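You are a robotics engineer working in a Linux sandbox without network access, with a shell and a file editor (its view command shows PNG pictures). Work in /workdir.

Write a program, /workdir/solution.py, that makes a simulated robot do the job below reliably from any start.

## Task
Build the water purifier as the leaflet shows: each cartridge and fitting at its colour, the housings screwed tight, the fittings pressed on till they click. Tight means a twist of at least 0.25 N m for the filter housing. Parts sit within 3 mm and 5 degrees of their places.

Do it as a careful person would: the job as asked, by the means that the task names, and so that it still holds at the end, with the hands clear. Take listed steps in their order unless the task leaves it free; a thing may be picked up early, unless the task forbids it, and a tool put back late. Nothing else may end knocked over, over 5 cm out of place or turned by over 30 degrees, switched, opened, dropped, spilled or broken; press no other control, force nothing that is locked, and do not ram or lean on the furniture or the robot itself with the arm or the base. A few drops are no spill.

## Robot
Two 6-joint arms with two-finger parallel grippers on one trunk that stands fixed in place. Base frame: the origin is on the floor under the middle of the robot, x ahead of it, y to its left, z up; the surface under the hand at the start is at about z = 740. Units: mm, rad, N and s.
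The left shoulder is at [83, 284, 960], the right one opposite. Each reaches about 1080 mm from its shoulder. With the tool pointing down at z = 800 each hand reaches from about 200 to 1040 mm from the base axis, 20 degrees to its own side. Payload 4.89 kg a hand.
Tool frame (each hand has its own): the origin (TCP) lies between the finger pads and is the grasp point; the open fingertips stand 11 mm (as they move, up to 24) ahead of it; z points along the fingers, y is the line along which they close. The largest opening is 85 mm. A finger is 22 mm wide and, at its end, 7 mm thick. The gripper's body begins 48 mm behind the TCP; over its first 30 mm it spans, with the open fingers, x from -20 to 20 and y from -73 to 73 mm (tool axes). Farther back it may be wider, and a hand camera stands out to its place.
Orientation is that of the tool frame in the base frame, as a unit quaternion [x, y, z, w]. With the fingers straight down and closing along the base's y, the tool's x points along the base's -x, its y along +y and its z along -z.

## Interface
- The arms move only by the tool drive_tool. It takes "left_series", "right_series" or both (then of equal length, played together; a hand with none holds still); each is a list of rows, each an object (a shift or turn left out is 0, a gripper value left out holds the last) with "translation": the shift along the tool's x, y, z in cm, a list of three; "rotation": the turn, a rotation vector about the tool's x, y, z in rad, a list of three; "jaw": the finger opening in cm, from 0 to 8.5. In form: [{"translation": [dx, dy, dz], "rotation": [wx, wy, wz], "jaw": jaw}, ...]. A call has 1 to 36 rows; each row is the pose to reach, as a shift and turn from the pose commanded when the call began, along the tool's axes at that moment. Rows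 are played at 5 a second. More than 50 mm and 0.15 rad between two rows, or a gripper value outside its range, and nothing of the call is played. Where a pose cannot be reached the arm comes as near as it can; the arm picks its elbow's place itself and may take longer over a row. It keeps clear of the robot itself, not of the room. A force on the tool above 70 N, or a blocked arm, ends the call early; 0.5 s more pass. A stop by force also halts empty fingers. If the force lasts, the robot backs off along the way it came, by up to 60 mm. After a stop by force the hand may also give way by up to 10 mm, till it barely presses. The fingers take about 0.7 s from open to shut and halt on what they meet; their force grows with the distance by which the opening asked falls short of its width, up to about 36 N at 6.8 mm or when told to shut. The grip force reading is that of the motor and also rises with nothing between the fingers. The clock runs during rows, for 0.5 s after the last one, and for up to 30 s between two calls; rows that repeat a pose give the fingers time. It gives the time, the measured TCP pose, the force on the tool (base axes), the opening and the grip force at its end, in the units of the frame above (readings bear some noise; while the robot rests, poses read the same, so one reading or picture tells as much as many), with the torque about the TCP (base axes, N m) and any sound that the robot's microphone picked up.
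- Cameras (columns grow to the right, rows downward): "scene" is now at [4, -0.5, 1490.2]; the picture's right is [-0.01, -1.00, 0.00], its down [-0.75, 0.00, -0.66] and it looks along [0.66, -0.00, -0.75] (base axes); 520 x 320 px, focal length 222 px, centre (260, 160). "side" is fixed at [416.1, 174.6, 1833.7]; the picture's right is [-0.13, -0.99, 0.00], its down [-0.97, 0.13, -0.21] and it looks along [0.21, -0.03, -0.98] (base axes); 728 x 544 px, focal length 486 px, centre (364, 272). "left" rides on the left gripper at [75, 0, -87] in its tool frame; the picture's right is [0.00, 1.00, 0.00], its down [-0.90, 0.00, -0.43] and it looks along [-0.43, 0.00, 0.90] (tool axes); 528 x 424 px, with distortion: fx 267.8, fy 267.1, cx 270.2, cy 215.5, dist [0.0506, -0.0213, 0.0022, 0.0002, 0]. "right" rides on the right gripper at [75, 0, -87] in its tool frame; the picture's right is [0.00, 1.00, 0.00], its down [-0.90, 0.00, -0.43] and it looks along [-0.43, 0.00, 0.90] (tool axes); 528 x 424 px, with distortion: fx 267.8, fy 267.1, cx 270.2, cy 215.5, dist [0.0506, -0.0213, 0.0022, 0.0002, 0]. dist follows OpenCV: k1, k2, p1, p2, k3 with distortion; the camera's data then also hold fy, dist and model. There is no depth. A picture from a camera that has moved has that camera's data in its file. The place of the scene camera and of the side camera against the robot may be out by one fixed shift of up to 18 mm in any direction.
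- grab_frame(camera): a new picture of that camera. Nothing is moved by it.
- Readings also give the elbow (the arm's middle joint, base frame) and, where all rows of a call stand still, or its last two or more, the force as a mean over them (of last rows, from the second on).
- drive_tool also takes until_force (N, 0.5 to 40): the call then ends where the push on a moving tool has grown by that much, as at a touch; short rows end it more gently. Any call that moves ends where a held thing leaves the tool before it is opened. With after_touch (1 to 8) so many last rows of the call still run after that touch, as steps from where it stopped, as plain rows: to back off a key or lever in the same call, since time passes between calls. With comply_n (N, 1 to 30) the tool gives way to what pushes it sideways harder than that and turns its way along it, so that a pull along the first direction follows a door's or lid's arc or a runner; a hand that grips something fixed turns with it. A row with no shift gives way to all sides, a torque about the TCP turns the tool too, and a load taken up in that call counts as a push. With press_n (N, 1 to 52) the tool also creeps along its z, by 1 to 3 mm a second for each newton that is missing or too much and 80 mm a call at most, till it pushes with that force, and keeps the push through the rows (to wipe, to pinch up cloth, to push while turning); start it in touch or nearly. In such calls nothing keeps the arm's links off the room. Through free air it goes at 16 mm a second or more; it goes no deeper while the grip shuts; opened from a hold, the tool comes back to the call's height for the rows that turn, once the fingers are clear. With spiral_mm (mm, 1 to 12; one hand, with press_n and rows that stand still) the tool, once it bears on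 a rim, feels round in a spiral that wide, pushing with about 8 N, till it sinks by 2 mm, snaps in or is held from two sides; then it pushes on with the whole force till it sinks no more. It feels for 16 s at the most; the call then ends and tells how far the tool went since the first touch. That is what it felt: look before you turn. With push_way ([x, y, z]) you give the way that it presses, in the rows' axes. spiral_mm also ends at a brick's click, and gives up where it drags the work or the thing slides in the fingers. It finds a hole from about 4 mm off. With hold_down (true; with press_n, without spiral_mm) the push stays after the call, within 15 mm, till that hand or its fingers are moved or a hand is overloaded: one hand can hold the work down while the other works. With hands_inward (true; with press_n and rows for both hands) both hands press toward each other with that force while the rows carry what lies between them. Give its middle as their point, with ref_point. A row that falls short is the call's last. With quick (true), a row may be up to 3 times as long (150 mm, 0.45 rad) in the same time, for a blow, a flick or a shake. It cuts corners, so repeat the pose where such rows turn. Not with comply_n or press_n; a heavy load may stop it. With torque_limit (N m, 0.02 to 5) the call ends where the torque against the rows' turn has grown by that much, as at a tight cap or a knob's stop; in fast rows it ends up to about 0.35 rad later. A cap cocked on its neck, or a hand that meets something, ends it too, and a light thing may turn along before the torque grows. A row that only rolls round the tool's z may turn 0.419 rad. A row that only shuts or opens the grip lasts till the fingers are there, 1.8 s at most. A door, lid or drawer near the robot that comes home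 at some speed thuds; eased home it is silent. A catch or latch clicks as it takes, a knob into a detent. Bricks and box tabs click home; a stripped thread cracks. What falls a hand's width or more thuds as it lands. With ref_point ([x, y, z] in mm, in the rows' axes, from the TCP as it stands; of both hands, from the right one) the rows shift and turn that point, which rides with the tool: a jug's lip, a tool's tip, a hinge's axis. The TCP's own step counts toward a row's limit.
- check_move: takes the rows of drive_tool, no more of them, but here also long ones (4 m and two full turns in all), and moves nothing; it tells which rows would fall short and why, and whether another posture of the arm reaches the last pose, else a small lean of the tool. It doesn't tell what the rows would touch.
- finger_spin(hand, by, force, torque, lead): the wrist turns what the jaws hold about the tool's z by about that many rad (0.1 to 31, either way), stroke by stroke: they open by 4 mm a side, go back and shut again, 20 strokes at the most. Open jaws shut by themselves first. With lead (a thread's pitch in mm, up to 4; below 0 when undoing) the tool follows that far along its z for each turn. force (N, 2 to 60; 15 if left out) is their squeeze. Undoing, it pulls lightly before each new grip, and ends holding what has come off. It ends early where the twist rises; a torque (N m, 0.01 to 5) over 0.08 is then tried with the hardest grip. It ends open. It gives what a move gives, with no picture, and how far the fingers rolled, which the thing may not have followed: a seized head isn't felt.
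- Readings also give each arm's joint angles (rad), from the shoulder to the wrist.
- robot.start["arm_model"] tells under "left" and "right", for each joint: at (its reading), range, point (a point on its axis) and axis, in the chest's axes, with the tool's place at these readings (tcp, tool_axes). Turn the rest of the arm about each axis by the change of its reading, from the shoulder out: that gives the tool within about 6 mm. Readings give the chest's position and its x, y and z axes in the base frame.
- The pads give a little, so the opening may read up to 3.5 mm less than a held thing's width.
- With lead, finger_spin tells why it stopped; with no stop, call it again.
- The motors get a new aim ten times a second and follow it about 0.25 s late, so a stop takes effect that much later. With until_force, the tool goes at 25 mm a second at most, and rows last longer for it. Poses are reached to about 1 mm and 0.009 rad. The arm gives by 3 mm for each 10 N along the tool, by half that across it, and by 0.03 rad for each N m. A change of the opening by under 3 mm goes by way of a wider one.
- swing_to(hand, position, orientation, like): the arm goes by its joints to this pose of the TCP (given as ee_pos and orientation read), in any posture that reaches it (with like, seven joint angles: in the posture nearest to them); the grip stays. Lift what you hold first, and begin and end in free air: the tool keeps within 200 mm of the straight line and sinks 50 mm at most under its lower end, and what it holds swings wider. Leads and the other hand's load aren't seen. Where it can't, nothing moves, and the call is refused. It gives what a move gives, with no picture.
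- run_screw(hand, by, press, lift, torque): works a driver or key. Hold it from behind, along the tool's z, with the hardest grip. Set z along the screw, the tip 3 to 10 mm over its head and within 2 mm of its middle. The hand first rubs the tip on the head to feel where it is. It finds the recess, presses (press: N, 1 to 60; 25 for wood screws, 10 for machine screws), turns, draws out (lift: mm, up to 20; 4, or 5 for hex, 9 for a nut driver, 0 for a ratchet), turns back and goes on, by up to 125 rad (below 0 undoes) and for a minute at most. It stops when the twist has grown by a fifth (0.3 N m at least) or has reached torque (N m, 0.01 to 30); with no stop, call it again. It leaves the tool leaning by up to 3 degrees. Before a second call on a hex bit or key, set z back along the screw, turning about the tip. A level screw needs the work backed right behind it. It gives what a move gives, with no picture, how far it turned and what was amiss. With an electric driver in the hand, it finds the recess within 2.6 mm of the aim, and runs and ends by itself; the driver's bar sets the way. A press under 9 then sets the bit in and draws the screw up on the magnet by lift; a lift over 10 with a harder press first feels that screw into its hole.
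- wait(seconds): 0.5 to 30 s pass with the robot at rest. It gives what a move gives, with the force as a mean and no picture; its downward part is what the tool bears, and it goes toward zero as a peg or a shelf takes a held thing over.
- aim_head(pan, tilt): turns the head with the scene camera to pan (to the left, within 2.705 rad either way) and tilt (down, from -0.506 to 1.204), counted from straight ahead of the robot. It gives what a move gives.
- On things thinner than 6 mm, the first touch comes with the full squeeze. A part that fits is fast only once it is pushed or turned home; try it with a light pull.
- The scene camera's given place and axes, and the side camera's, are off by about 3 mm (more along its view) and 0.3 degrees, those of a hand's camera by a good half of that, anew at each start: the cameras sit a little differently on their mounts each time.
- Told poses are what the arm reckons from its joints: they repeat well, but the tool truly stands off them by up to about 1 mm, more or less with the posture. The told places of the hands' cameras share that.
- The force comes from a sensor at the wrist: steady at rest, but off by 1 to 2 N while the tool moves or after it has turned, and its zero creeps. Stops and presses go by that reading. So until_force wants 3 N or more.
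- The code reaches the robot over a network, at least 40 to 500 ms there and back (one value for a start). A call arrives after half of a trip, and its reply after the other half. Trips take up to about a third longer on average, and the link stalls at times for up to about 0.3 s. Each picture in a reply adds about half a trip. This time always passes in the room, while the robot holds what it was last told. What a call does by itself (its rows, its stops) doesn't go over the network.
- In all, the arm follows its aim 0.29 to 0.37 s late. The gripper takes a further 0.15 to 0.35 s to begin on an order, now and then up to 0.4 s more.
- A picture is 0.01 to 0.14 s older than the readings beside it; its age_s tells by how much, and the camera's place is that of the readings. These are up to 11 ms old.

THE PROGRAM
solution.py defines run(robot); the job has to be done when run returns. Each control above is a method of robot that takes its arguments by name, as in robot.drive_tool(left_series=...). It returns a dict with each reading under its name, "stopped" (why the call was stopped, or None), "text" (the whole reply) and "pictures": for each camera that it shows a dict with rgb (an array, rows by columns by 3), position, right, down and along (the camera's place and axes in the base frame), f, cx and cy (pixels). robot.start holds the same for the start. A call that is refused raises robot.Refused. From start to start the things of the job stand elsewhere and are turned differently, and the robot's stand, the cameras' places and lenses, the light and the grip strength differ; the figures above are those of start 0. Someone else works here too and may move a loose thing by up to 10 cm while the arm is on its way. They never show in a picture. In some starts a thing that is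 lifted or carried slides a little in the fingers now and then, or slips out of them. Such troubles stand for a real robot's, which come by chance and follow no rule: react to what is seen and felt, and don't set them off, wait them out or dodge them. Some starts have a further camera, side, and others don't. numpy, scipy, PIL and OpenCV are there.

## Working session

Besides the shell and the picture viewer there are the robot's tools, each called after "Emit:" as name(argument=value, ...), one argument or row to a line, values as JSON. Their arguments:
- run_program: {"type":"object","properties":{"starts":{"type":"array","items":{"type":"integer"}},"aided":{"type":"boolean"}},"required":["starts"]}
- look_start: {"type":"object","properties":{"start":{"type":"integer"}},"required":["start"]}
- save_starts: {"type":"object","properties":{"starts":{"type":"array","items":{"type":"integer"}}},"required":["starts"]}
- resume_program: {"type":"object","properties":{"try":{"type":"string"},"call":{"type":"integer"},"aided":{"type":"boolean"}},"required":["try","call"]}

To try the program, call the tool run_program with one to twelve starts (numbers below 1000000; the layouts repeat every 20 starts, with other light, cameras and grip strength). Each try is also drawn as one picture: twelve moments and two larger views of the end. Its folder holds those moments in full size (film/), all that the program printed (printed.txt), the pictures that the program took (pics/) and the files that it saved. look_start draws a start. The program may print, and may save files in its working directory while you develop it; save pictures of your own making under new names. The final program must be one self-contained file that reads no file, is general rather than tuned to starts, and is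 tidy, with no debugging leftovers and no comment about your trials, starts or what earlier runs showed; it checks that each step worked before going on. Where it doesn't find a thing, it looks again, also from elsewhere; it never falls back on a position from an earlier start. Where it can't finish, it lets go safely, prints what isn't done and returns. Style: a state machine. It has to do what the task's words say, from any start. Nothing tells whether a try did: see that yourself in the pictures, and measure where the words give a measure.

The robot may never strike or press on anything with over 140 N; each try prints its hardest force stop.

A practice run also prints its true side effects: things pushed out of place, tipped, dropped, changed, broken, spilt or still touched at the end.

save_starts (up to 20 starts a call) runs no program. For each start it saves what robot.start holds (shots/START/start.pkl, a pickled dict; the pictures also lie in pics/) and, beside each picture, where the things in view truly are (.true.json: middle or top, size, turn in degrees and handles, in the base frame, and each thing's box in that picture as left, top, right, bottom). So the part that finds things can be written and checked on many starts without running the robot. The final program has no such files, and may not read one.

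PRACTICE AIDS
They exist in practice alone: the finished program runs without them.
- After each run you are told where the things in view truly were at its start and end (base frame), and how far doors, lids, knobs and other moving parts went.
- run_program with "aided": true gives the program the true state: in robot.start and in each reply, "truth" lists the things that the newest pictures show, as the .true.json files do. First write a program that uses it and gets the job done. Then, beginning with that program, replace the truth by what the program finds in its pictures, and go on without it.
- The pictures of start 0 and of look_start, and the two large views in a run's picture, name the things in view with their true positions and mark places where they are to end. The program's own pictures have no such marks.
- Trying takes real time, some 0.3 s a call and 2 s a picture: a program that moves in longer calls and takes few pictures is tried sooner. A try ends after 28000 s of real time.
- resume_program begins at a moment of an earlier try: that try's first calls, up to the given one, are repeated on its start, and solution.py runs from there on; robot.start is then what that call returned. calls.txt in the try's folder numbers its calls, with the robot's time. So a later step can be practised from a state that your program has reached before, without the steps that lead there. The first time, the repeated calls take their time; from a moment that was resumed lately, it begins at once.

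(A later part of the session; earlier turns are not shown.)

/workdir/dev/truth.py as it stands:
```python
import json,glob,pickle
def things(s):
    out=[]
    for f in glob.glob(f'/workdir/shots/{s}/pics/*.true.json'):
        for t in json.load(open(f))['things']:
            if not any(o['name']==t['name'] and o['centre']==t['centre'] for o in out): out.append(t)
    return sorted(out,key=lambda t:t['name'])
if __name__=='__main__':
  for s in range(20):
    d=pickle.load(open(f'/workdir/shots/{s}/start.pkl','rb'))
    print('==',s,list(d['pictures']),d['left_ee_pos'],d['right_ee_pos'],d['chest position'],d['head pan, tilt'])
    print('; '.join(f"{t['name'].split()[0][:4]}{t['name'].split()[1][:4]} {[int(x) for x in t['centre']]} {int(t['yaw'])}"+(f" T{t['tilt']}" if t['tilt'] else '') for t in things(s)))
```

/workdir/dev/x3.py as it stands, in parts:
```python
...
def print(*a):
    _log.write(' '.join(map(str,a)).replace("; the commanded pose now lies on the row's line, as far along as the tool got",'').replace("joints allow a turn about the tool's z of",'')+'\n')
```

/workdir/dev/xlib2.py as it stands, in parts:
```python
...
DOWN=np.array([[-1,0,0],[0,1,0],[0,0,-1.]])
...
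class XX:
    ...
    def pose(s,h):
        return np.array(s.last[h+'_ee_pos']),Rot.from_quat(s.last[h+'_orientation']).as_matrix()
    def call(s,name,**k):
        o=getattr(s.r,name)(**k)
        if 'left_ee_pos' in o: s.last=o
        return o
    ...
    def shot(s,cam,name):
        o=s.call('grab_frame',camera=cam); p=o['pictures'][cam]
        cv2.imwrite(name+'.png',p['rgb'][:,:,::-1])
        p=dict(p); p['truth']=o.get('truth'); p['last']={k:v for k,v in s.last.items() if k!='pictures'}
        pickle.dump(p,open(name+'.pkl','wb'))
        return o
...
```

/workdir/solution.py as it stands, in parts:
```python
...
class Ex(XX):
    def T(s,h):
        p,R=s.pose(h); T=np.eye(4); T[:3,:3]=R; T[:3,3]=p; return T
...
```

```bash
cd /workdir && cat dev/fitparts.py dev/xlib.py dev/xlib2.py dev/x3.py dev/x3a.py dev/x3b.py dev/x3c.py; cat shots/0/pics/*scene*.true.json | head -c 1800; ls shots/0/pics runs/007_start0
```

```text
from lib import *
from scipy.optimize import minimize
D='/workdir/runs/003_start0/'
cal={}
for h,n in (('left',7),('right',6)):
  for sel in ([0],[0,1,4 if h=='left' else 3],range(n)):
    vs=[loadv(D+f'base_{h[0]}{k}.pkl',h) for k in sel]
    M,P,q=calibrate(vs,shift(671,42,740)@turn(deg(-95)*Z)); cal[h]=(M,P)
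    print(h,M[:3,3]-CAMERA_MOUNT[:3,3],np.degrees(rotvec_of(inverse(CAMERA_MOUNT)@M)),P[:3,3],np.degrees(heading(P[:,0])),q)
pickle.dump(cal,open('cal0.pkl','wb'))
def spoutline(h0,h1,R,drop):
    a=np.linspace(0,np.pi,34)
    return np.vstack([spaced((0,0,h0),(0,0,h1),3),np.stack([0*a,-R+R*np.cos(a),h1+R*np.sin(a)],1),spaced((0,-2*R,h1),(0,-2*R,h1-drop),3)])
SIDE=turn(-np.pi/2*Y)
parts=dict(
 bung=('left',3,(528,37,0,0),[6,8,12,20,1],lambda g:Body([Turned([(g[0]-1,0),(g[0],1),(g[0],g[1])],ORANGE),Turned([(g[2],g[1]),(g[2],g[3]-g[4]),(g[2]-g[4],g[3])],ORANGE)])),
 knob=('right',3,(552,-56,0,0),[9,12,13.7,27,2],lambda g:Body([Turned([(g[0],0),(g[0],g[1])],RED),Turned([(g[2],g[1]),(g[2],g[3]-g[4]),(g[2]-g[4],g[3])],RED)])),
 gauge=('right',3,(940,-232,0,0),[9,14,17.5,29,1.5,15.5],lambda g:Body([Turned([(g[0],0),(g[0],g[1])],YELLOW),Turned([(g[2],g[1]),(g[2],g[3]-g[4]),(g[2]-g[4],g[3])],YELLOW)],[disc_mark(g[3]*Z,g[5],(-.3,0,1))])),
 elbow=('right',3,(563.7,-211,4,-131),[9.3,33,2,24,7,20,5.5,22.5],lambda g:Body([Turned([(g[0],0),(g[0],g[1]-g[2]),(g[0]-g[2],g[1])],BLUE),Turned([(g[4],0),(g[4],g[5])],BLUE,shift(0,0,g[3])@SIDE),Turned([(g[6],g[5]),(g[6],g[7])],None,shift(0,0,g[3])@SIDE)])),
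 ring=('left',4,(583,250,13,0),[24.3,29.5,3,.5],lambda g:Body([Turned([(g[0]+g[3],0),(g[1]-g[3],0),(g[1],g[2]/2),(g[1]-g[3],g[2]),(g[0]+g[3],g[2]),(g[0],g[2]/2)],DARK,hollow=True)])),
 carb=('right',3,(702,-194,4,0),[19,90,6.3],lambda g:Body([Turned([(g[0],0),(g[0],g[1])],DARK)],[disc_mark(g[1]*Z,g[2],DARK)])),
 hous=('left',3,(763,315,4,0),[29,115,2.5,9,97,109],lambda g:Body([Turned([(g[0],0),(g[0],g[1]-g[2]),(g[0]-g[2],g[1])],BLUE)],[band_mark(g[0],g[3],Z,BLUE),band_mark(g[0],g[4],-Z,BLUE),band_mark(g[0],g[5],Z,BLUE)])),
 spout=('right',5,(699.8,-289.7,4,-89),[9,37,4,96,30,13,3],lambda g:Body([Turned([(g[0],0),(g[0],g[1]-g[6]),(g[0]-g[6],g[1])],ANY),Tube(spoutline(g[1],g[3],g[4],g[5]),g[2])])),
)
if __name__=='__main__':
 ims=[]
 for name in sys.argv[1:]:
    h,n,p0,g0,mk=parts[name]
    M,B=cal[h]; vs=[loadv(D+f'{name}_{h[0]}{k}.pkl',h,M) for k in range(n)]
    if name=='spout':
        from geo import tri
        def rr(k,u,v):
            px=np.array([527-(258-110+u*220/330),423-(208-110+v*220/330)]); p=vs[k].at_height(px,700); return vs[k].eye,unit(p-vs[k].eye)
        print([tri([rr(*a) for a in L]) for L in ([(1,148,178),(2,181,172),(3,147,183),(4,166,178)],[(1,268,143),(2,62,158),(3,266,148),(0,166,243)],[(1,222,88),(2,117,94),(3,205,40)])])
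    P=shift(p0[0],p0[1],B[2,3]+p0[2])@turn(deg(p0[3])*Z); g=np.array(g0,float)
    ways=freedom([X,Y],[Z] if name in('elbow','spout') else [])
    P,q=fit(mk(g),P,vs,ways,(10,8,6,4,2)); print(name,'start',P[:3,3],q)
    for it in range(3):
        b=mk(g)
        def cost(x):
            b=mk(x[3:]); p=shift(x[0],x[1],0)@P@turn(deg(x[2])*Z*(name in('elbow','spout'))); e=[]
            for v in vs:
                m=match_edges(v,b,p,3 if it else 5); er=m.errors(p); e.append(m.weights*np.exp(-.5*(er/(1. if it else 2))**2))
            return -np.mean(np.concatenate(e))+1e-4*((x[3:]-g0)**2).sum()
        x0=np.r_[0,0,0,g]
        r=minimize(cost,x0,method='Nelder-Mead',options=dict(maxfev=250,initial_simplex=np.vstack([x0,x0+np.eye(len(x0))*(.5 if it else 1.5)])))
        g=r.x[3:]; P=shift(r.x[0],r.x[1],0)@P@turn(deg(r.x[2])*Z*(name in('elbow','spout')))
    P,q=fit(mk(g),P,vs,ways); print(name,g,P[:3,3],np.degrees(heading(P[:,0])),q)
    print('  free z',fit(mk(g),P,vs,freedom([X,Y,Z]))[0][:3,3]-P[:3,3],' single',[(fit(mk(g),P,[v],ways)[0][:2,3]-P[:2,3]) for v in vs])
    ims+=[show(v,[(mk(g),P)],size=330,label=name) for v in vs[-3:]]
 sheet(ims,6)
import numpy as np, cv2, pickle, time, os
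from scipy.spatial.transform import Rotation as Rot
np.set_printoptions(precision=2,suppress=True,linewidth=160)
DOWN=np.array([[-1,0,0],[0,1,0],[0,0,-1.]])
CAMP=np.array([75.6,0,-87.2]); CAMA=np.array([-0.431,0,0.902])
def Rz(d): return Rot.from_euler('z',d,degrees=True).as_matrix()
def Ry(d): return Rot.from_euler('y',d,degrees=True).as_matrix()
def Rx(d): return Rot.from_euler('x',d,degrees=True).as_matrix()
class X:
    def __init__(s,robot):
        s.r=robot; s.last=robot.start; s.n=0; s.shots={}
    def pose(s,h):
        return np.array(s.last[h+'_ee_pos']),Rot.from_quat(s.last[h+'_orientation']).as_matrix()
    def call(s,name,**k):
        o=getattr(s.r,name)(**k)
        if 'left_ee_pos' in o: s.last=o
        return o
    def move(s,h,p,R=None,jaw=None,step=40,rstep=0.14,hold=0,**k):
        p0,R0=s.pose(h); R=R0 if R is None else R
        d=R0.T@(np.array(p,float)-p0); w=Rot.from_matrix(R0.T@R).as_rotvec()
        n=int(max(1,np.ceil(np.linalg.norm(d)/step),np.ceil(np.linalg.norm(w)/rstep)))
        rows=[]
        for i in list(range(1,min(n,36-hold)+1))+[min(n,36-hold)]*hold:
            r={'translation':list(d*i/n/10),'rotation':list(w*i/n)}
            if jaw is not None: r['jaw']=jaw/10
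            rows.append(r)
        o=s.call('drive_tool',**{h+'_series':rows},**k)
        if n>36-hold and not o['stopped']: return s.move(h,p,R,jaw,step,rstep,hold,**k)
        if o['stopped']: print('STOP',o['stopped'])
        return o
    def rel(s,h,d=(0,0,0),w=(0,0,0),n=1,jaw=None,hold=0,**k):
        p0,R0=s.pose(h); d=R0.T@np.array(d,float); w=R0.T@np.array(w,float); rows=[]
        for i in list(range(1,n+1))+[n]*hold:
            r={'translation':list(d*i/n/10),'rotation':list(w*i/n)}
            if jaw is not None: r['jaw']=jaw/10
            rows.append(r)
        return s.call('drive_tool',**{h+'_series':rows},**k)
    def jaw(s,h,j): return s.call('drive_tool',**{h+'_series':[{'jaw':j/10}]})
    def view(s,h,pt,R,dist,**k):
        cam=np.array(pt,float)-R@CAMA*dist
        return s.move(h,cam-R@CAMP,R,**k)
    def shot(s,cam,name):
        o=s.call('grab_frame',camera=cam); p=o['pictures'][cam]
        cv2.imwrite(name+'.png',p['rgb'][:,:,::-1])
        p=dict(p); p['truth']=o.get('truth'); p['last']={k:v for k,v in s.last.items() if k!='pictures'}
        pickle.dump(p,open(name+'.pkl','wb'))
        return o
    def say(s,o,h,tag=''):
        t=[l for l in o['text'].split('\n') if not l.startswith(('left_','right_','chest','head pan','t:'))]
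        print(f"[{tag}] t={o.get('t')} p={o.get(h+'_ee_pos')} F={o.get(h+'_ft_force')} T={o.get(h+'_wrist_torque')} w={o.get(h+'_width')} g={o.get(h+'_finger_force')} stop={o['stopped']} |",' | '.join(t)[:700])
import numpy as np, cv2, pickle, time, os
from scipy.spatial.transform import Rotation as Rot
np.set_printoptions(precision=2,suppress=True,linewidth=160)
DOWN=np.array([[-1,0,0],[0,1,0],[0,0,-1.]])
CAMP=np.array([75.6,0,-87.2]); CAMA=np.array([-0.431,0,0.902])
def Rz(d): return Rot.from_euler('z',d,degrees=True).as_matrix()
def Ry(d): return Rot.from_euler('y',d,degrees=True).as_matrix()
def Rx(d): return Rot.from_euler('x',d,degrees=True).as_matrix()
class XX:
    def __init__(s,robot):
        s.r=robot; s.last=robot.start; s.n=0; s.shots={}
    def pose(s,h):
        return np.array(s.last[h+'_ee_pos']),Rot.from_quat(s.last[h+'_orientation']).as_matrix()
    def call(s,name,**k):
        o=getattr(s.r,name)(**k)
        if 'left_ee_pos' in o: s.last=o
        return o
    def move(s,h,p,R=None,jaw=None,step=40,rstep=0.14,hold=0,**k):
        p0,R0=s.pose(h); R=R0 if R is None else R
        d=R0.T@(np.array(p,float)-p0); w=Rot.from_matrix(R0.T@R).as_rotvec()
        n=int(max(1,np.ceil(np.linalg.norm(d)/step),np.ceil(np.linalg.norm(w)/rstep)))
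        rows=[]
        for i in list(range(1,min(n,36-hold)+1))+[min(n,36-hold)]*hold:
            r={'translation':list(d*i/n/10),'rotation':list(w*i/n)}
            if jaw is not None: r['jaw']=jaw/10
            rows.append(r)
        o=s.call('drive_tool',**{h+'_series':rows},**k)
        if n>36-hold and not o['stopped']: return s.move(h,p,R,jaw,step,rstep,hold,**k)
        if o['stopped']: print('STOP',o['stopped'])
        return o
    def rel(s,h,d=(0,0,0),w=(0,0,0),n=1,jaw=None,hold=0,**k):
        p0,R0=s.pose(h); d=R0.T@np.array(d,float); w=R0.T@np.array(w,float); rows=[]
        for i in list(range(1,n+1))+[n]*hold:
            r={'translation':list(d*i/n/10),'rotation':list(w*i/n)}
            if jaw is not None: r['jaw']=jaw/10
            rows.append(r)
        return s.call('drive_tool',**{h+'_series':rows},**k)
    def jaw(s,h,j): return s.call('drive_tool',**{h+'_series':[{'jaw':j/10}]})
    def view(s,h,pt,R,dist,**k):
        cam=np.array(pt,float)-R@CAMA*dist
        return s.move(h,cam-R@CAMP,R,**k)
    def shot(s,cam,name):
        o=s.call('grab_frame',camera=cam); p=o['pictures'][cam]
        cv2.imwrite(name+'.png',p['rgb'][:,:,::-1])
        p=dict(p); p['truth']=o.get('truth'); p['last']={k:v for k,v in s.last.items() if k!='pictures'}
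        pickle.dump(p,open(name+'.pkl','wb'))
        return o
    def say(s,o,h,tag=''):
        t=[l for l in o['text'].split('\n') if not l.startswith(('left_','right_','chest','head pan','t:'))]
        print(f"[{tag}] t={o.get('t')} p={o.get(h+'_ee_pos')} F={o.get(h+'_ft_force')} T={o.get(h+'_wrist_torque')} w={o.get(h+'_width')} g={o.get(h+'_finger_force')} stop={o['stopped']} |",' | '.join(t)[:700])
import pickle
SIDE=turn(-np.pi/2*Y)
M_=dict(
 bung=Body([Turned([(4.5,0),(5.4,1),(5.4,10.3)],ORANGE),Turned([(11.75,10.3),(11.75,19.9),(11.3,20.4)],ORANGE)]),
 ring=Body([Turned([(24.7,0),(28.7,0),(29.75,1.8),(28.7,3.6),(24.7,3.6),(23.7,1.8)],DARK,hollow=True)]),
 carb=Body([Turned([(19.6,0),(19.6,90.6)],DARK)],[disc_mark(90.6*Z,6.3,DARK)]),
 hous=Body([Turned([(29.2,0),(29.2,112.5),(26.7,115)],BLUE)],[band_mark(29.2,9,Z,BLUE),band_mark(29.2,97,-Z,BLUE),band_mark(29.2,109,Z,BLUE)]),
 knob=Body([Turned([(9,0),(9,13.5)],RED),Turned([(13.6,13.5),(13.6,25.5),(11.5,27.6)],RED)]),
)
cal=pickle.load(open('/workdir/dev/cal0.pkl','rb'))
class Ex(XX):
    def T(s,h):
        p,R=s.pose(h); T=np.eye(4); T[:3,:3]=R; T[:3,3]=p; return T
    def look(s,h,name):
        o=s.shot(h,name); T=s.T(h)
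        return View(o['pictures'][h],T@cal[h][0],np.array([110.,113,110]),T,s.last[h+'_width'])
    def tr(s,*names):
        print('    truth',[(t['name'][:6],t['centre'],t['yaw'],t['tilt'],t['foot_top_z']) for t in s.last['truth'] if any(n in t['name'] for n in names)])
    def pickplace(s,h,name,src,dst,depth,wid,tn,yaw=0,force=6,hover=20,squeeze=8,yaw0=0):
        b=M_[name]; R0=Rz(yaw0)@DOWN
        gz=b.height-depth+tip_ahead(wid)
        p,_=s.pose(h); s.move(h,[p[0],p[1],1000]); s.move(h,[src[0],src[1],1000],R0,jaw=85)
        s.move(h,np.add(src,[0,0,b.height+50]),hold=1)
        v=s.look(h,name+'_a'); P,q=fit(b,shift(src),[v],freedom([X,Y])); src=P[:3,3]; print(name,'at',src,q)
        s.say(s.move(h,src+[0,0,b.height+35],R0,jaw=min(85,wid+14)),h,'hover')
        s.say(s.move(h,src+gz*Z,R0,step=12),h,'down'); print('   want',src+gz*Z)
        s.say(s.jaw(h,wid-squeeze),h,'shut'); s.tr(tn)
        s.say(s.rel(h,[0,0,20],n=3),h,'lift'); s.tr(tn)
        zc=900+gz
        s.move(h,[src[0],src[1],zc]); R=Rz(yaw)@DOWN
        s.move(h,[dst[0],dst[1],zc],R); s.move(h,dst+(gz+hover)*Z,R,hold=1)
        v=s.look(h,name+'_b'); T=s.T(h)
        Bp,q=fit(BASE,cal[h][1],[v],freedom([X,Y],[Z])); print('  base',Bp[:3,3]-cal[h][1][:3,3],q)
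        P0=shift(T[:3,3]+T[:3,2]*gz)
        for ways in (freedom([T[:3,0]]),freedom([T[:3,0],T[:3,1]]),freedom([T[:3,0],T[:3,2]],[T[:3,1]]),freedom([X,Y,Z],[X,Y])):
            P,q=fit(b,P0,[v],ways); print('  inhand',P[:3,3]-P0[:3,3],np.degrees(P[:2,2]),round(q,2))
        s.say(s.move(h,dst+(gz+hover)*Z,R),h,'fine'); print('   want',dst+gz*Z); s.tr(tn)
        s.say(s.move(h,dst+(gz-5)*Z,R,step=2,until_force=force),h,'insert'); s.tr(tn,'base')
_log=open('log.txt','w',buffering=1)
def print(*a):
    _log.write(' '.join(map(str,a)).replace("; the commanded pose now lies on the row's line, as far along as the tool got",'').replace("joints allow a turn about the tool's z of",'')+'\n')
def run(robot):
    x=Ex(robot); x.move('right',[450,-400,1050],DOWN)
    B=cal['left'][1]; h='left'
    x.pickplace(h,'ring',(583,250,752.7),apply(B,[0,BOSS_Y,DECK]),6,59,'ring',-6,hover=30,squeeze=5)
    x.say(x.jaw(h,70),h,'open'); x.rel(h,[0,0,70],n=4); x.tr('ring'); x.look(h,'ring_c')
    x.move(h,[690,44,1000]); x.move(h,[500,350,1050],DOWN)
    B=cal['right'][1]; h='right'
    x.pickplace(h,'carb',(702,-194,744.1),apply(B,[0,BOSS_Y,BOSS_TOP]),30,39,'carbon',-6)
    x.say(x.rel(h,n=8,press_n=20),h,'press'); x.tr('carbon')
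    x.say(x.jaw(h,60),h,'open'); x.rel(h,[0,0,70],n=4); x.tr('carbon'); x.look(h,'carb_c')
    x.move(h,[690,44,1000]); x.move(h,[500,-350,1050],DOWN)
    B=cal['left'][1]; h='left'
    x.pickplace(h,'bung',(528,37,739.7),apply(B,[0,BOSS_Y,BOSS_TOP+80]),9,24,'bung',-6,hover=16)
    x.say(x.rel(h,n=8,press_n=20),h,'press'); x.tr('bung')
    x.say(x.jaw(h,60),h,'open'); x.rel(h,[0,0,50],n=4); x.tr('bung','carbon'); x.look(h,'bung_c')
    x.pickplace(h,'hous',(763,315,743.7),apply(B,[0,BOSS_Y,DECK+3+40]),28,58,'hous',-6,hover=75)
    x.say(x.rel(h,[0,0,-40],n=20,until_force=6),h,'down'); x.tr('hous'); x.look(h,'hous_c')
def run(robot):
    x=Ex(robot); h='left'; x.call('wait',seconds=.5); t0=time.time()
    o=x.call('finger_spin',hand=h,by=16,force=15,lead=3); x.say(o,h,'spin'); x.tr('hous','base'); print(x.last['left_joint angles'],time.time()-t0)
    j=x.last['left_joint angles'][6]
    x.say(x.rel(h,w=[0,0,2-j],n=14),h,'back'); x.say(x.jaw(h,50),h,'shut')
    o=x.rel(h,d=[0,0,-2],w=[0,0,-4],n=36,torque_limit=0.15); x.say(o,h,'turn'); x.tr('hous','base'); print(x.last['left_joint angles'],time.time()-t0)
    for k in range(10):
        o=x.rel(h,w=[0,0,-.04],n=1,hold=2); x.say(o,h,'step'); x.tr('hous','base'); print(x.last['left_joint angles'][6])
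    print(time.time()-t0)
def spoutline(h0,h1,R,drop):
    a=np.linspace(0,np.pi,34)
    return np.vstack([spaced((0,0,h0),(0,0,h1),3),np.stack([0*a,-R+R*np.cos(a),h1+R*np.sin(a)],1),spaced((0,-2*R,h1),(0,-2*R,h1-drop),3)])
def go(x,h,T,**k): return x.move(h,T[:3,3],T[:3,:3],**k)
def fitting(x,h,name,P,G,wid,i,tn):
    B=cal[h][1]; Q=B@shift(PEG_X[i],PEG_Y,DECK)
    p,_=x.pose(h); x.move(h,[p[0],p[1],960]); T=P@G
    go(x,h,placed(T,[T[0,3],T[1,3],960]),jaw=wid+16); go(x,h,shift(0,0,30)@T); x.say(go(x,h,T,step=12),h,name+' down'); print('  want',T[:3,3])
    x.say(x.jaw(h,0),h,'shut'); x.tr(tn)
    x.say(go(x,h,shift(0,0,25)@T,step=8),h,'lift'); x.tr(tn)
    go(x,h,shift(0,0,150)@T); T=Q@G; go(x,h,shift(0,0,120)@T); x.say(go(x,h,shift(0,0,30)@T),h,'hover'); x.look(h,name+'_b')
    x.say(go(x,h,shift(0,0,20)@T,step=5),h,'fine'); print('  want',T[:3,3])
    x.say(go(x,h,shift(0,0,-3)@T,step=2,until_force=6),h,'insert'); x.tr(tn)
    for f in (12,20,30,40):
        o=x.rel(h,n=6,press_n=f); x.say(o,h,f'press{f}'); x.tr(tn)
        if 'click' in o['text']: print(o['text'],list(o)); break
    x.say(x.jaw(h,wid+16),h,'open'); x.rel(h,[0,0,80],n=4); x.jaw(h,85); x.tr(tn); x.look(h,name+'_c')
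def run(robot):
    x=Ex(robot); h='right'
    def G(zt,w,yaw,dx=0,dy=0): return shift(dx,dy,zt+tip_ahead(w))@turn(deg(yaw)*Z)@FINGERS_DOWN
    fitting(x,h,'knob',shift(552,-56.8,740.1)@turn(deg(-96)*Z),G(11,27,90),27,2,'knob')
    fitting(x,h,'elbow',shift(563.9,-211.3,744.1)@turn(deg(-130.5)*Z),G(13,32,90,-7),32,0,'elbow')
    fitting(x,h,'spout',shift(699.9,-290.3,744.1)@turn(deg(-90)*Z),G(76,8,90,0,-4),8,3,'spout')
    fitting(x,h,'gauge',shift(940,-232,740.1)@turn(deg(-96)*Z),G(13,34,90),34,1,'gauge')
{"time_s": 0.0, "things": [{"name": "purifier base", "centre": [670.0, 44.0, 768.0], "size": [256.0, 136.0, 57.0], "yaw": -96.0, "tilt": 0, "foot_top_z": [740.0, 797.0], "box": [216, 143, 277, 173]}, {"name": "sealing ring", "centre": [583.0, 430.0, 754.0], "size": [59.0, 59.0, 3.0], "yaw": -90.0, "tilt": 0, "foot_top_z": [753.0, 756.0], "box": [149, 167, 163, 179]}, {"name": "sediment cartridge", "centre": [678.0, -341.0, 789.0], "size": [40.0, 38.0, 90.0], "yaw": -142.0, "tilt": 0, "foot_top_z": [744.0, 834.0], "box": [328, 140, 342, 161]}, {"name": "top bung", "centre": [492.0, 265.0, 750.0], "size": [24.0, 24.0, 20.0], "yaw": -3.0, "tilt": 0, "foot_top_z": [740.0, 760.0], "box": [187, 188, 194, 194]}, {"name": "sealing ring", "centre": [583.0, 340.0, 754.0], "size": [59.0, 59.0, 3.0], "yaw": -90.0, "tilt": 0, "foot_top_z": [753.0, 756.0], "box": [170, 167, 185, 179]}, {"name": "carbon cartridge", "centre": [702.0, -194.0, 789.0], "size": [40.0, 38.0, 90.0], "yaw": -66.0, "tilt": 0, "foot_top_z": [744.0, 834.0], "box": [295, 136, 307, 157]}, {"name": "top bung", "centre": [528.0, 37.0, 750.0], "size": [24.0, 24.0, 20.0], "yaw": -106.0, "tilt": 0, "foot_top_z": [740.0, 760.0], "box": [245, 180, 251, 186]}, {"name": "sealing ring", "centre": [583.0, 250.0, 754.0], "size":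 [59.0, 59.0, 3.0], "yaw": -90.0, "tilt": 0, "foot_top_z": [753.0, 756.0], "box": [192, 167, 206, 178]}, {"name": "membrane cartridge", "centre": [810.0, -284.0, 789.0], "size": [40.0, 38.0, 90.0], "yaw": 77.0, "tilt": 0, "foot_top_z": [744.0, 834.0], "box": [311, 121, 323, 140]}, {"name": "top bung", "centre": [821.0, 55.0, 750.0], "size": [24.0, 24.0, 20.0], "yaw": 159.0, "tilt": 0, "foot_top_z": [740.0, 760.0]}, {"name": "filter housing", "centre": [746.0, 429.0, 801.0], "size": [58.0, 58.0, 115.0],runs/007_start0:
calls.txt
elbow_b.pkl
elbow_b.png
elbow_c.pkl
elbow_c.png
film
film.png
gauge_b.pkl
gauge_b.png
gauge_c.pkl
gauge_c.png
knob_b.pkl
knob_b.png
knob_c.pkl
knob_c.png
log.txt
pics
printed.txt
solution.py
spout_b.pkl
spout_b.png
spout_c.pkl
spout_c.png

shots/0/pics:
000_left.json
000_left.png
000_left.true.json
000_right.json
000_right.png
000_right.true.json
000_scene.json
000_scene.png
000_scene.true.json
000_side.json
000_side.png
000_side.true.json
```

```bash
cd /workdir && python dev/truth.py; python -c "
import pickle
d=pickle.load(open('shots/0/start.pkl','rb'))
print(d['arm_model']); print(d['text']); print({k:(v if k!='rgb' else v.shape) for k,v in d['pictures']['left'].items()})"
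```

```text
== 0 ['scene', 'right', 'left', 'side'] [658.8, 385.4, 991.1] [529.5, -183.8, 1060.4] [-0.2, -0.1, 959.6] [-0.005, 0.852]
carbcart [702, -194, 789] -66; filthous [746, 429, 801] 162; filthous [894, 392, 797] -177; filthous [763, 315, 801] 135; inleelbo [568, -206, 760] -131; membcart [810, -284, 789] 77; presgaug [940, -232, 754] 48; puribase [670, 44, 768] -96; sealring [583, 430, 754] -90; sealring [583, 340, 754] -90; sealring [583, 250, 754] -90; sedicart [678, -341, 789] -142; tapknob [552, -56, 753] 41; topbung [492, 265, 750] -3; topbung [528, 37, 750] -106; topbung [821, 55, 750] 159
== 1 ['scene', 'right', 'left', 'side'] [658.5, 436.7, 1019.6] [616.9, -129.2, 1043.1] [-0.2, 0.0, 960.1] [0.08, 0.857]
carbcart [692, -182, 789] 29; filthous [867, 474, 797] -161; filthous [696, 393, 801] 38; filthous [752, 287, 801] 33; inleelbo [470, -258, 756] 154; membcart [766, -262, 789] -56; presgaug [590, -227, 758] -118; puribase [633, 41, 768] -100; sealring [533, 430, 754] -90; sealring [533, 340, 754] -90; sealring [533, 250, 754] -90; sedicart [708, -460, 785] 165; tapknob [487, -53, 753] -145 T180; topbung [737, 211, 754] 31; topbung [483, 154, 750] -90; topbung [632, 569, 750] 48
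== 2 ['scene', 'right', 'left', 'side'] [533.5, 170.8, 1061.9] [506.5, -240.1, 1091.7] [-0.0, 0.0, 960.0] [-0.122, 0.792]
carbcart [766, -372, 789] -164; filthous [775, 312, 797] 27; filthous [809, 151, 801] 15; filthous [795, 41, 801] -53; inleelbo [645, -421, 760] 149; membcart [1008, -433, 785] 122; presgaug [582, -136, 754] -59; puribase [763, -160, 768] -90; sealring [633, 230, 754] -90; sealring [633, 140, 754] -90; sealring [633, 50, 754] -90; sedicart [818, -533, 789] 89; tapknob [562, -360, 753] 51; topbung [587, 316, 750] 65; topbung [899, -22, 750] 171; topbung [666, -217, 750] 124
== 3 ['scene', 'right', 'left', 'side'] [570.2, 352.0, 1020.5] [533.2, -173.0, 1087.2] [0.0, -0.0, 959.9] [-0.044, 0.834]
carbcart [786, -349, 789] -127; filthous [794, 300, 801] 40; filthous [670, 147, 801] 115; filthous [785, 84, 801] -22; inleelbo [531, -453, 760] 48; membcart [755, -487, 789] 32; presgaug [606, -21, 754] -179; puribase [738, -106, 768] -87; sealring [586, 277, 754] -89; sealring [588, 187, 754] -89; sealring [589, 97, 754] -89; sedicart [909, -483, 785] 38; tapknob [594, -209, 753] 86; topbung [486, 57, 750] -30; topbung [676, 303, 754] -167; topbung [511, 229, 750] 27
== 4 ['scene', 'right', 'left', 'side'] [526.4, 527.6, 1055.5] [468.9, 67.8, 1058.3] [-0.0, 0.2, 960.1] [0.037, 0.908]
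carbcart [561, -139, 789] -56; filthous [754, 405, 797] -177; filthous [530, 387, 801] -10; filthous [524, 297, 801] -163; inleelbo [401, -267, 760] 108; membcart [795, -264, 785] -42; presgaug [396, -453, 754] -55; puribase [540, 65, 768] -20; sealring [433, 430, 754] -90; sealring [433, 340, 754] -90; sealring [433, 250, 754] -90; sedicart [535, -327, 789] -115; tapknob [363, 126, 753] 8; topbung [347, 178, 750] -44; topbung [524, 522, 750] 155; topbung [560, 462, 754] 141
== 5 ['scene', 'right', 'left', 'side'] [626.3, 422.0, 1069.1] [555.5, -216.0, 1043.0] [0.0, 0.0, 960.0] [-0.073, 0.918]
carbcart [568, -231, 789] -108; filthous [791, 371, 797] -148; filthous [662, 318, 801] 144; filthous [659, 193, 801] -34; inleelbo [677, -211, 760] 47; membcart [644, -277, 789] 51; presgaug [759, -413, 755] -85 T65; puribase [566, -45, 768] 0; sealring [483, 380, 754] -90; sealring [483, 290, 754] -90; sealring [483, 200, 754] -90; sedicart [536, -408, 789] -101; tapknob [421, -328, 757] -57; topbung [401, 239, 750] -29; topbung [398, 313, 750] -145; topbung [569, 88, 750] 107
== 6 ['scene', 'right', 'left', 'side'] [575.8, 237.7, 1089.2] [679.4, -222.1, 1012.8] [-0.0, 0.0, 960.1] [-0.281, 0.728]
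carbcart [807, -328, 789] -170; filthous [745, 377, 797] -148; filthous [749, 166, 801] 128; filthous [1019, 173, 797] -95; inleelbo [683, -611, 756] 155; membcart [926, -399, 785] 31; presgaug [562, -493, 754] 41; puribase [716, -128, 768] -2; sealring [618, 253, 754] -92; sealring [614, 163, 754] -92; sealring [610, 73, 754] -92; sedicart [772, -644, 785] -120; tapknob [548, -437, 753] 30; topbung [670, 186, 754] 174; topbung [822, 96, 754] 105; topbung [736, 289, 754] 174
== 7 ['scene', 'right', 'left', 'side'] [654.6, 322.6, 1016.5] [629.8, -313.3, 1082.4] [0.1, -0.1, 960.2] [-0.091, 0.86]
carbcart [677, -368, 789] 92; filthous [664, 230, 801] 88; filthous [855, 138, 797] -33; filthous [675, 86, 801] -176; inleelbo [529, -583, 756] -137; membcart [709, -439, 789] -65; presgaug [435, -433, 758] -114; puribase [588, -110, 768] 116; sealring [483, 280, 754] -90; sealring [483, 190, 754] -90; sealring [483, 100, 754] -90; sedicart [650, -465, 789] -178; tapknob [672, -606, 753] -101; topbung [506, 375, 750] 60; topbung [398, 188, 752] -86 T90; topbung [548, 65, 754] 38
== 8 ['scene', 'right', 'left', 'side'] [625.0, 203.8, 1063.9] [616.6, -245.7, 1034.7] [0.1, -0.1, 960.1] [-0.099, 0.817]
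carbcart [755, -438, 789] 27; filthous [1005, 211, 797] 148; filthous [806, 183, 801] 85; filthous [774, 41, 801] -76; inleelbo [552, -246, 756] -55; membcart [984, -476, 785] 153; presgaug [776, -339, 758] -132; puribase [736, -176, 768] -17; sealring [633, 230, 754] -90; sealring [633, 140, 754] -90; sealring [633, 50, 754] -90; sedicart [902, -664, 785] 88; tapknob [696, -580, 757] -120; topbung [550, 73, 750] 130; topbung [641, 337, 750] -121; topbung [740, 326, 750] -133
== 9 ['scene', 'right', 'left', 'side'] [540.5, 433.0, 1007.4] [558.0, -57.6, 1029.7] [-0.1, 0.3, 960.1] [0.042, 0.829]
carbcart [760, -223, 789] 172; filthous [713, 378, 801] 144; filthous [720, 276, 801] 145; filthous [791, 178, 801] 28; inleelbo [587, -211, 760] -63; membcart [737, -383, 789] -4; presgaug [508, -395, 754] 104; puribase [629, -3, 768] 175; sealring [563, 357, 754] -87; sealring [568, 267, 754] -87; sealring [572, 177, 754] -87; sedicart [934, -499, 785] -89; tapknob [607, -110, 753] 91; topbung [866, 354, 750] -111; topbung [671, 519, 750] -107; topbung [674, 145, 754] 139
== 10 ['scene', 'right', 'left', 'side'] [468.4, 308.5, 998.7] [543.7, -134.5, 1085.3] [-0.1, -0.0, 960.2] [-0.208, 0.852]
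carbcart [818, -383, 785] -98; filthous [875, 251, 797] -113; filthous [746, 214, 801] -59; filthous [757, 94, 801] -74; inleelbo [450, -178, 756] -87; membcart [713, -531, 789] -62; presgaug [551, -603, 758] -137; puribase [632, -141, 768] -163; sealring [536, 223, 754] -89; sealring [537, 133, 754] -89; sealring [537, 43, 754] -89; sedicart [879, -577, 785] -34; tapknob [562, -293, 753] -145; topbung [691, 347, 750] -20; topbung [545, 335, 750] -131; topbung [459, 157, 750] -102
== 11 ['scene', 'right', 'left', 'side'] [548.6, 443.3, 1065.7] [615.2, -76.8, 998.7] [-0.1, -0.1, 959.9] [0.154, 0.908]
carbcart [665, -166, 789] 149; filthous [704, 446, 801] 174; filthous [589, 382, 801] -130; filthous [637, 265, 801] -144; inleelbo [548, -205, 760] 172; membcart [794, -220, 785] 69; presgaug [723, -144, 758] -94; puribase [599, 47, 768] 4; sealring [483, 430, 754] -90; sealring [483, 340, 754] -90; sealring [483, 250, 754] -90; sedicart [825, -359, 785] 89; tapknob [399, -181, 753] 62; topbung [767, 427, 750] 121; topbung [455, 514, 750] -6; topbung [640, 182, 750] 150
== 12 ['scene', 'right', 'left', 'side'] [682.3, 357.2, 1019.8] [663.8, -175.3, 1006.0] [0.1, -0.1, 959.9] [-0.056, 0.777]
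carbcart [778, -252, 789] 102; filthous [761, 341, 801] 43; filthous [703, 256, 801] 171; filthous [832, 183, 801] -72; inleelbo [733, -467, 760] -71; membcart [856, -340, 789] 123; presgaug [633, -231, 758] -170; puribase [793, -67, 768] -84; sealring [610, 329, 754] -85; sealring [617, 240, 754] -85; sealring [625, 151, 754] -85; sedicart [795, -456, 789] 123; tapknob [578, -122, 753] 23; topbung [630, 3, 750] 113; topbung [641, 52, 750] 108; topbung [830, 391, 754] -131
== 13 ['scene', 'right', 'left', 'side'] [649.7, 234.8, 1073.3] [605.1, -246.4, 1026.7] [0.1, -0.2, 960.0] [-0.208, 0.941]
carbcart [586, -314, 789] 162; filthous [577, 267, 801] -112; filthous [643, 116, 801] -169; filthous [554, 83, 801] 105; inleelbo [701, -397, 756] 88; membcart [588, -501, 789] -108; presgaug [493, -604, 754] -90; puribase [563, -173, 768] -175; sealring [416, 264, 754] -89; sealring [418, 174, 754] -89; sealring [420, 84, 754] -89; sedicart [577, -601, 785] 4; tapknob [366, -311, 757] 76; topbung [595, 392, 750] 166; topbung [665, 245, 754] 69; topbung [446, -44, 750] -20
== 14 ['scene', 'right', 'left', 'side'] [502.9, 443.8, 990.0] [555.6, -72.6, 1064.9] [0.0, 0.1, 960.0] [0.105, 0.946]
carbcart [632, -261, 789] 39; filthous [585, 449, 801] 142; filthous [633, 340, 801] -90; filthous [633, 250, 801] -90; inleelbo [368, -231, 756] 171; membcart [597, -362, 789] -128; presgaug [413, -7, 754] 20; puribase [549, 45, 768] -96; sealring [433, 430, 754] -90; sealring [433, 340, 754] -90; sealring [433, 250, 754] -90; sedicart [769, -410, 785] 176; tapknob [399, -66, 753] 117; topbung [710, 364, 750] -92; topbung [348, 461, 752] -95 T90; topbung [364, 287, 751] -47 T9
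== 15 ['scene', 'right', 'left', 'side'] [520.6, 210.1, 1002.8] [603.3, -235.0, 1049.6] [-0.0, -0.2, 959.9] [-0.023, 0.89]
carbcart [590, -283, 789] 129; filthous [553, 466, 797] 16; filthous [627, 235, 801] -91; filthous [595, 151, 801] 27; inleelbo [382, -159, 756] 35; membcart [656, -362, 789] 44; presgaug [419, -370, 758] -107; puribase [518, -65, 768] -94; sealring [429, 328, 754] -91; sealring [427, 238, 754] -91; sealring [426, 148, 754] -91; sedicart [782, -494, 785] -148; tapknob [514, -549, 753] -22; topbung [545, 275, 754] -127; topbung [673, 52, 750] 18; topbung [785, 195, 750] 124
== 16 ['scene', 'right', 'left', 'side'] [604.5, 350.1, 1003.3] [543.8, -136.1, 1004.9] [0.1, 0.0, 960.2] [-0.012, 0.93]
carbcart [654, -205, 789] 178; filthous [642, 346, 801] 112; filthous [617, 263, 801] -93; filthous [557, 186, 801] 86; inleelbo [525, -394, 760] -2; membcart [654, -339, 789] -39; presgaug [442, -193, 758] -58; puribase [507, -11, 768] -17; sealring [423, 364, 754] -93; sealring [418, 275, 754] -93; sealring [412, 185, 754] -93; sedicart [620, -509, 785] 159; tapknob [580, -250, 757] 22; topbung [716, 303, 750] 42; topbung [472, 157, 754] -51; topbung [637, 497, 750] 95
== 17 ['scene', 'right', 'left', 'side'] [574.6, 151.3, 1082.0] [590.8, -321.7, 1091.3] [0.0, -0.0, 960.0] [-0.305, 0.916]
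carbcart [647, -355, 789] 83; filthous [582, 179, 801] -127; filthous [711, 132, 801] -123; filthous [665, 39, 801] 45; inleelbo [476, -246, 756] -131; membcart [665, -455, 789] -176; presgaug [443, -456, 758] -52; puribase [637, -162, 768] -98; sealring [483, 230, 754] -90; sealring [483, 140, 754] -90; sealring [483, 50, 754] -90; sedicart [528, -568, 789] -42; tapknob [448, -152, 753] 61; topbung [580, 271, 754] -86; topbung [413, -47, 750] -180; topbung [467, -94, 750] -38
== 18 ['scene', 'right', 'left', 'side'] [522.0, 389.6, 1066.8] [595.7, -196.2, 1042.4] [-0.0, -0.0, 959.9] [0.023, 0.864]
carbcart [733, -143, 785] 151; filthous [672, 505, 797] -59; filthous [857, 370, 797] -63; filthous [792, 272, 797] 100; inleelbo [672, -400, 760] 33; membcart [643, -269, 789] 138; presgaug [663, -449, 758] 173; puribase [592, 8, 768] 170; sealring [481, 374, 754] -90; sealring [482, 284, 754] -90; sealring [482, 194, 754] -90; sedicart [482, -289, 789] 82; tapknob [744, -403, 753] 24; topbung [599, 395, 754] -73; topbung [623, 161, 754] -154; topbung [397, 251, 752] -91 T90
== 19 ['scene', 'right', 'left', 'side'] [579.4, 255.4, 1051.1] [656.6, -361.4, 1095.5] [0.1, -0.0, 959.9] [-0.059, 0.784]
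carbcart [845, -302, 789] -4; filthous [945, 283, 797] 58; filthous [749, 186, 801] -156; filthous [833, 150, 801] -90; inleelbo [720, -565, 756] 152; membcart [810, -363, 789] 93; presgaug [845, -446, 758] -22; puribase [837, -67, 768] -88; sealring [633, 330, 754] -90; sealring [633, 240, 754] -90; sealring [633, 150, 754] -90; sedicart [941, -536, 785] -120; tapknob [778, -582, 753] 166; topbung [585, 18, 750] -72; topbung [959, 201, 750] -9; topbung [617, -90, 750] -44
{'left': {'at': [-0.16738, 0.27838, 0.0, 1.6455, 1.92405, 1.57097, -0.16703], 'range': [[-2.96706, 2.96706], [-1.65806, 1.95477], [0.0, 0.0], [0.03491, 2.86234], [-1.15192, 4.76475], [-2.96706, 2.96706], [-3.05433, 3.05433]], 'point': [[60.0, 420.0, 0.0], [83.0, 283.9, 0.0], [83.0, 283.9, 0.0], [176.3, 432.6, 408.6], [539.0, 493.8, 273.1], [560.2, 368.6, 273.1], [658.8, 385.3, 173.1]], 'axis': [[0.0, 0.0, -1.0], [-0.1666, 0.986, 0.0], [0.0, 0.0, 0.0], [-0.1666, 0.986, 0.0], [0.1666, -0.986, 0.0], [0.986, 0.1666, 0.0002], [-0.0002, -0.0003, 1.0]], 'slides': [False, False, False, False, False, False, False], 'tcp': [658.8, 385.3, 31.1], 'tool_axes': [[-1.0, -0.0004, -0.0002], [-0.0004, 1.0, 0.0003], [0.0002, 0.0003, -1.0]]}, 'right': {'at': [0.20892, 0.05794, 0.0, 1.72299, 1.78163, 1.57202, 0.20822], 'range': [[-2.96706, 2.96706], [-1.65806, 1.95477], [0.0, 0.0], [0.03491, 2.86234], [-1.15192, 4.76475], [-2.96706, 2.96706], [-3.05433, 3.05433]], 'point': [[60.0, -420.0, 0.0], [31.4, -285.0, 0.0], [31.4, -285.0, 0.0], [82.6, -408.0, 424.3], [457.7, -328.5, 342.5], [431.3, -204.3, 342.5], [529.3, -183.7, 242.6]], 'axis': [[0.0, 0.0, 1.0], [-0.2074, 0.9783, 0.0], [0.0, 0.0, 0.0], [-0.2074, 0.9783, 0.0], [0.2074, -0.9783, 0.0], [-0.9783, -0.2074, -0.0007], [0.0009, -0.001, -1.0]], 'slides': [False, False, False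, False, False, False, False], 'tcp': [529.4, -183.8, 100.5], 'tool_axes': [[-1.0, -0.0007, -0.0009], [-0.0007, 1.0, -0.001], [0.0009, -0.001, -1.0]]}}
t: 0.0
left_ee_pos: [658.8, 385.4, 991.1]
left_orientation: [0.0, 1.0, 0.0, 0.0]
left_ft_force: [0.0, 0.0, 0.0]
left_wrist_torque: [0.0, 0.0, 0.0]
left_width: 85.2
left_finger_force: 0.0
left_joint angles: [-0.168, 0.279, 0.0, 1.646, 1.923, 1.571, -0.168]
left_elbow: [175.9, 433.0, 1369.1]
right_ee_pos: [529.5, -183.8, 1060.4]
right_orientation: [0.0, 1.0, -0.001, 0.001]
right_ft_force: [0.0, 0.0, 0.0]
right_wrist_torque: [0.0, 0.0, 0.0]
right_width: 85.2
right_finger_force: 0.2
right_joint angles: [0.209, 0.058, 0.0, 1.723, 1.782, 1.573, 0.208]
right_elbow: [83.1, -407.8, 1383.9]
chest position: [-0.2, -0.1, 959.6]
chest axes: [[1.0, 0.0, 0.0], [0.0, 1.0, 0.0], [0.0, 0.0, 1.0]]
head pan, tilt: [-0.005, 0.852]
{'position': array([ 583.1,  385.5, 1078.6]), 'right': array([-0.0025,  1.    ,  0.    ]), 'down': array([0.9023, 0.0023, 0.4311]), 'along': array([ 0.4311,  0.0011, -0.9023]), 'f': 267.8, 'cx': 270.2, 'cy': 215.5, 'fy': 267.1, 'dist': array([ 0.0506, -0.0213,  0.0022,  0.0002,  0.    ]), 'model': 'radial', 'age_s': 0.106, 'rgb': (424, 528, 3)}
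```

View /workdir/start0/pics/000_side.png

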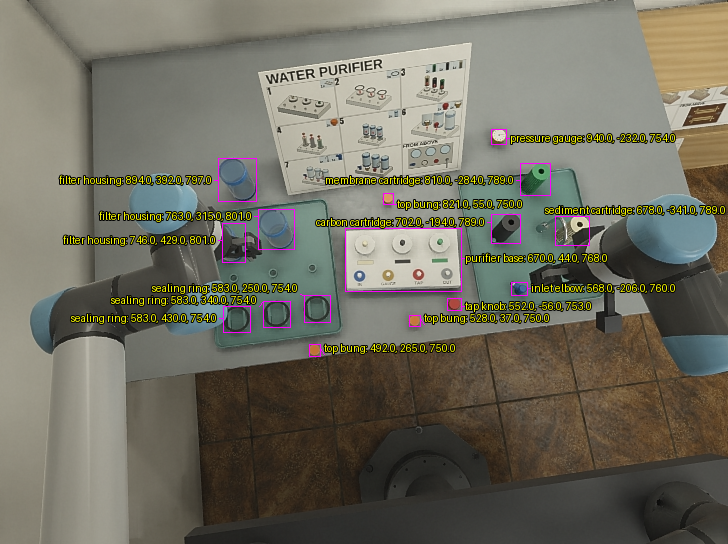

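```bash
cd /workdir && cat > dev/x4.py <<'EOF'
def both(x,pl,pr):
    ser={}; n=1
    for h,p in (('left',pl),('right',pr)): n=max(n,int(np.ceil(np.linalg.norm(np.array(p)-x.pose(h)[0])/48)))
    for h,p in (('left',pl),('right',pr)):
        p0,R0=x.pose(h); d=R0.T@(np.array(p,float)-p0); w=Rot.from_matrix(R0.T@DOWN).as_rotvec()
        ser[h+'_series']=[{'translation':list(d*i/n/10),'rotation':list(w*i/n)} for i in list(range(1,n+1))+[n]]
    o=x.call('drive_tool',**ser)
    if o['stopped']: print(o['text'])
def run(robot):
    x=XX(robot); t0=time.time()
    pickle.dump(robot.start,open('start.pkl','wb'))
    L=[(480,420),(740,400),(720,140),(480,110)]; R=[(720,-160),(480,-150),(480,-450),(740,-450)]
    for k,(l,r) in enumerate(zip(L,R)):
        both(x,(*l,1100),(*r,1100)); x.shot('left',f'sl{k}'); x.shot('right',f'sr{k}')
    print(t0,time.time()-t0,x.last['t'])
EOF
cat dev/xlib2.py dev/x4.py > solution.py
```

```text
(no output)
```

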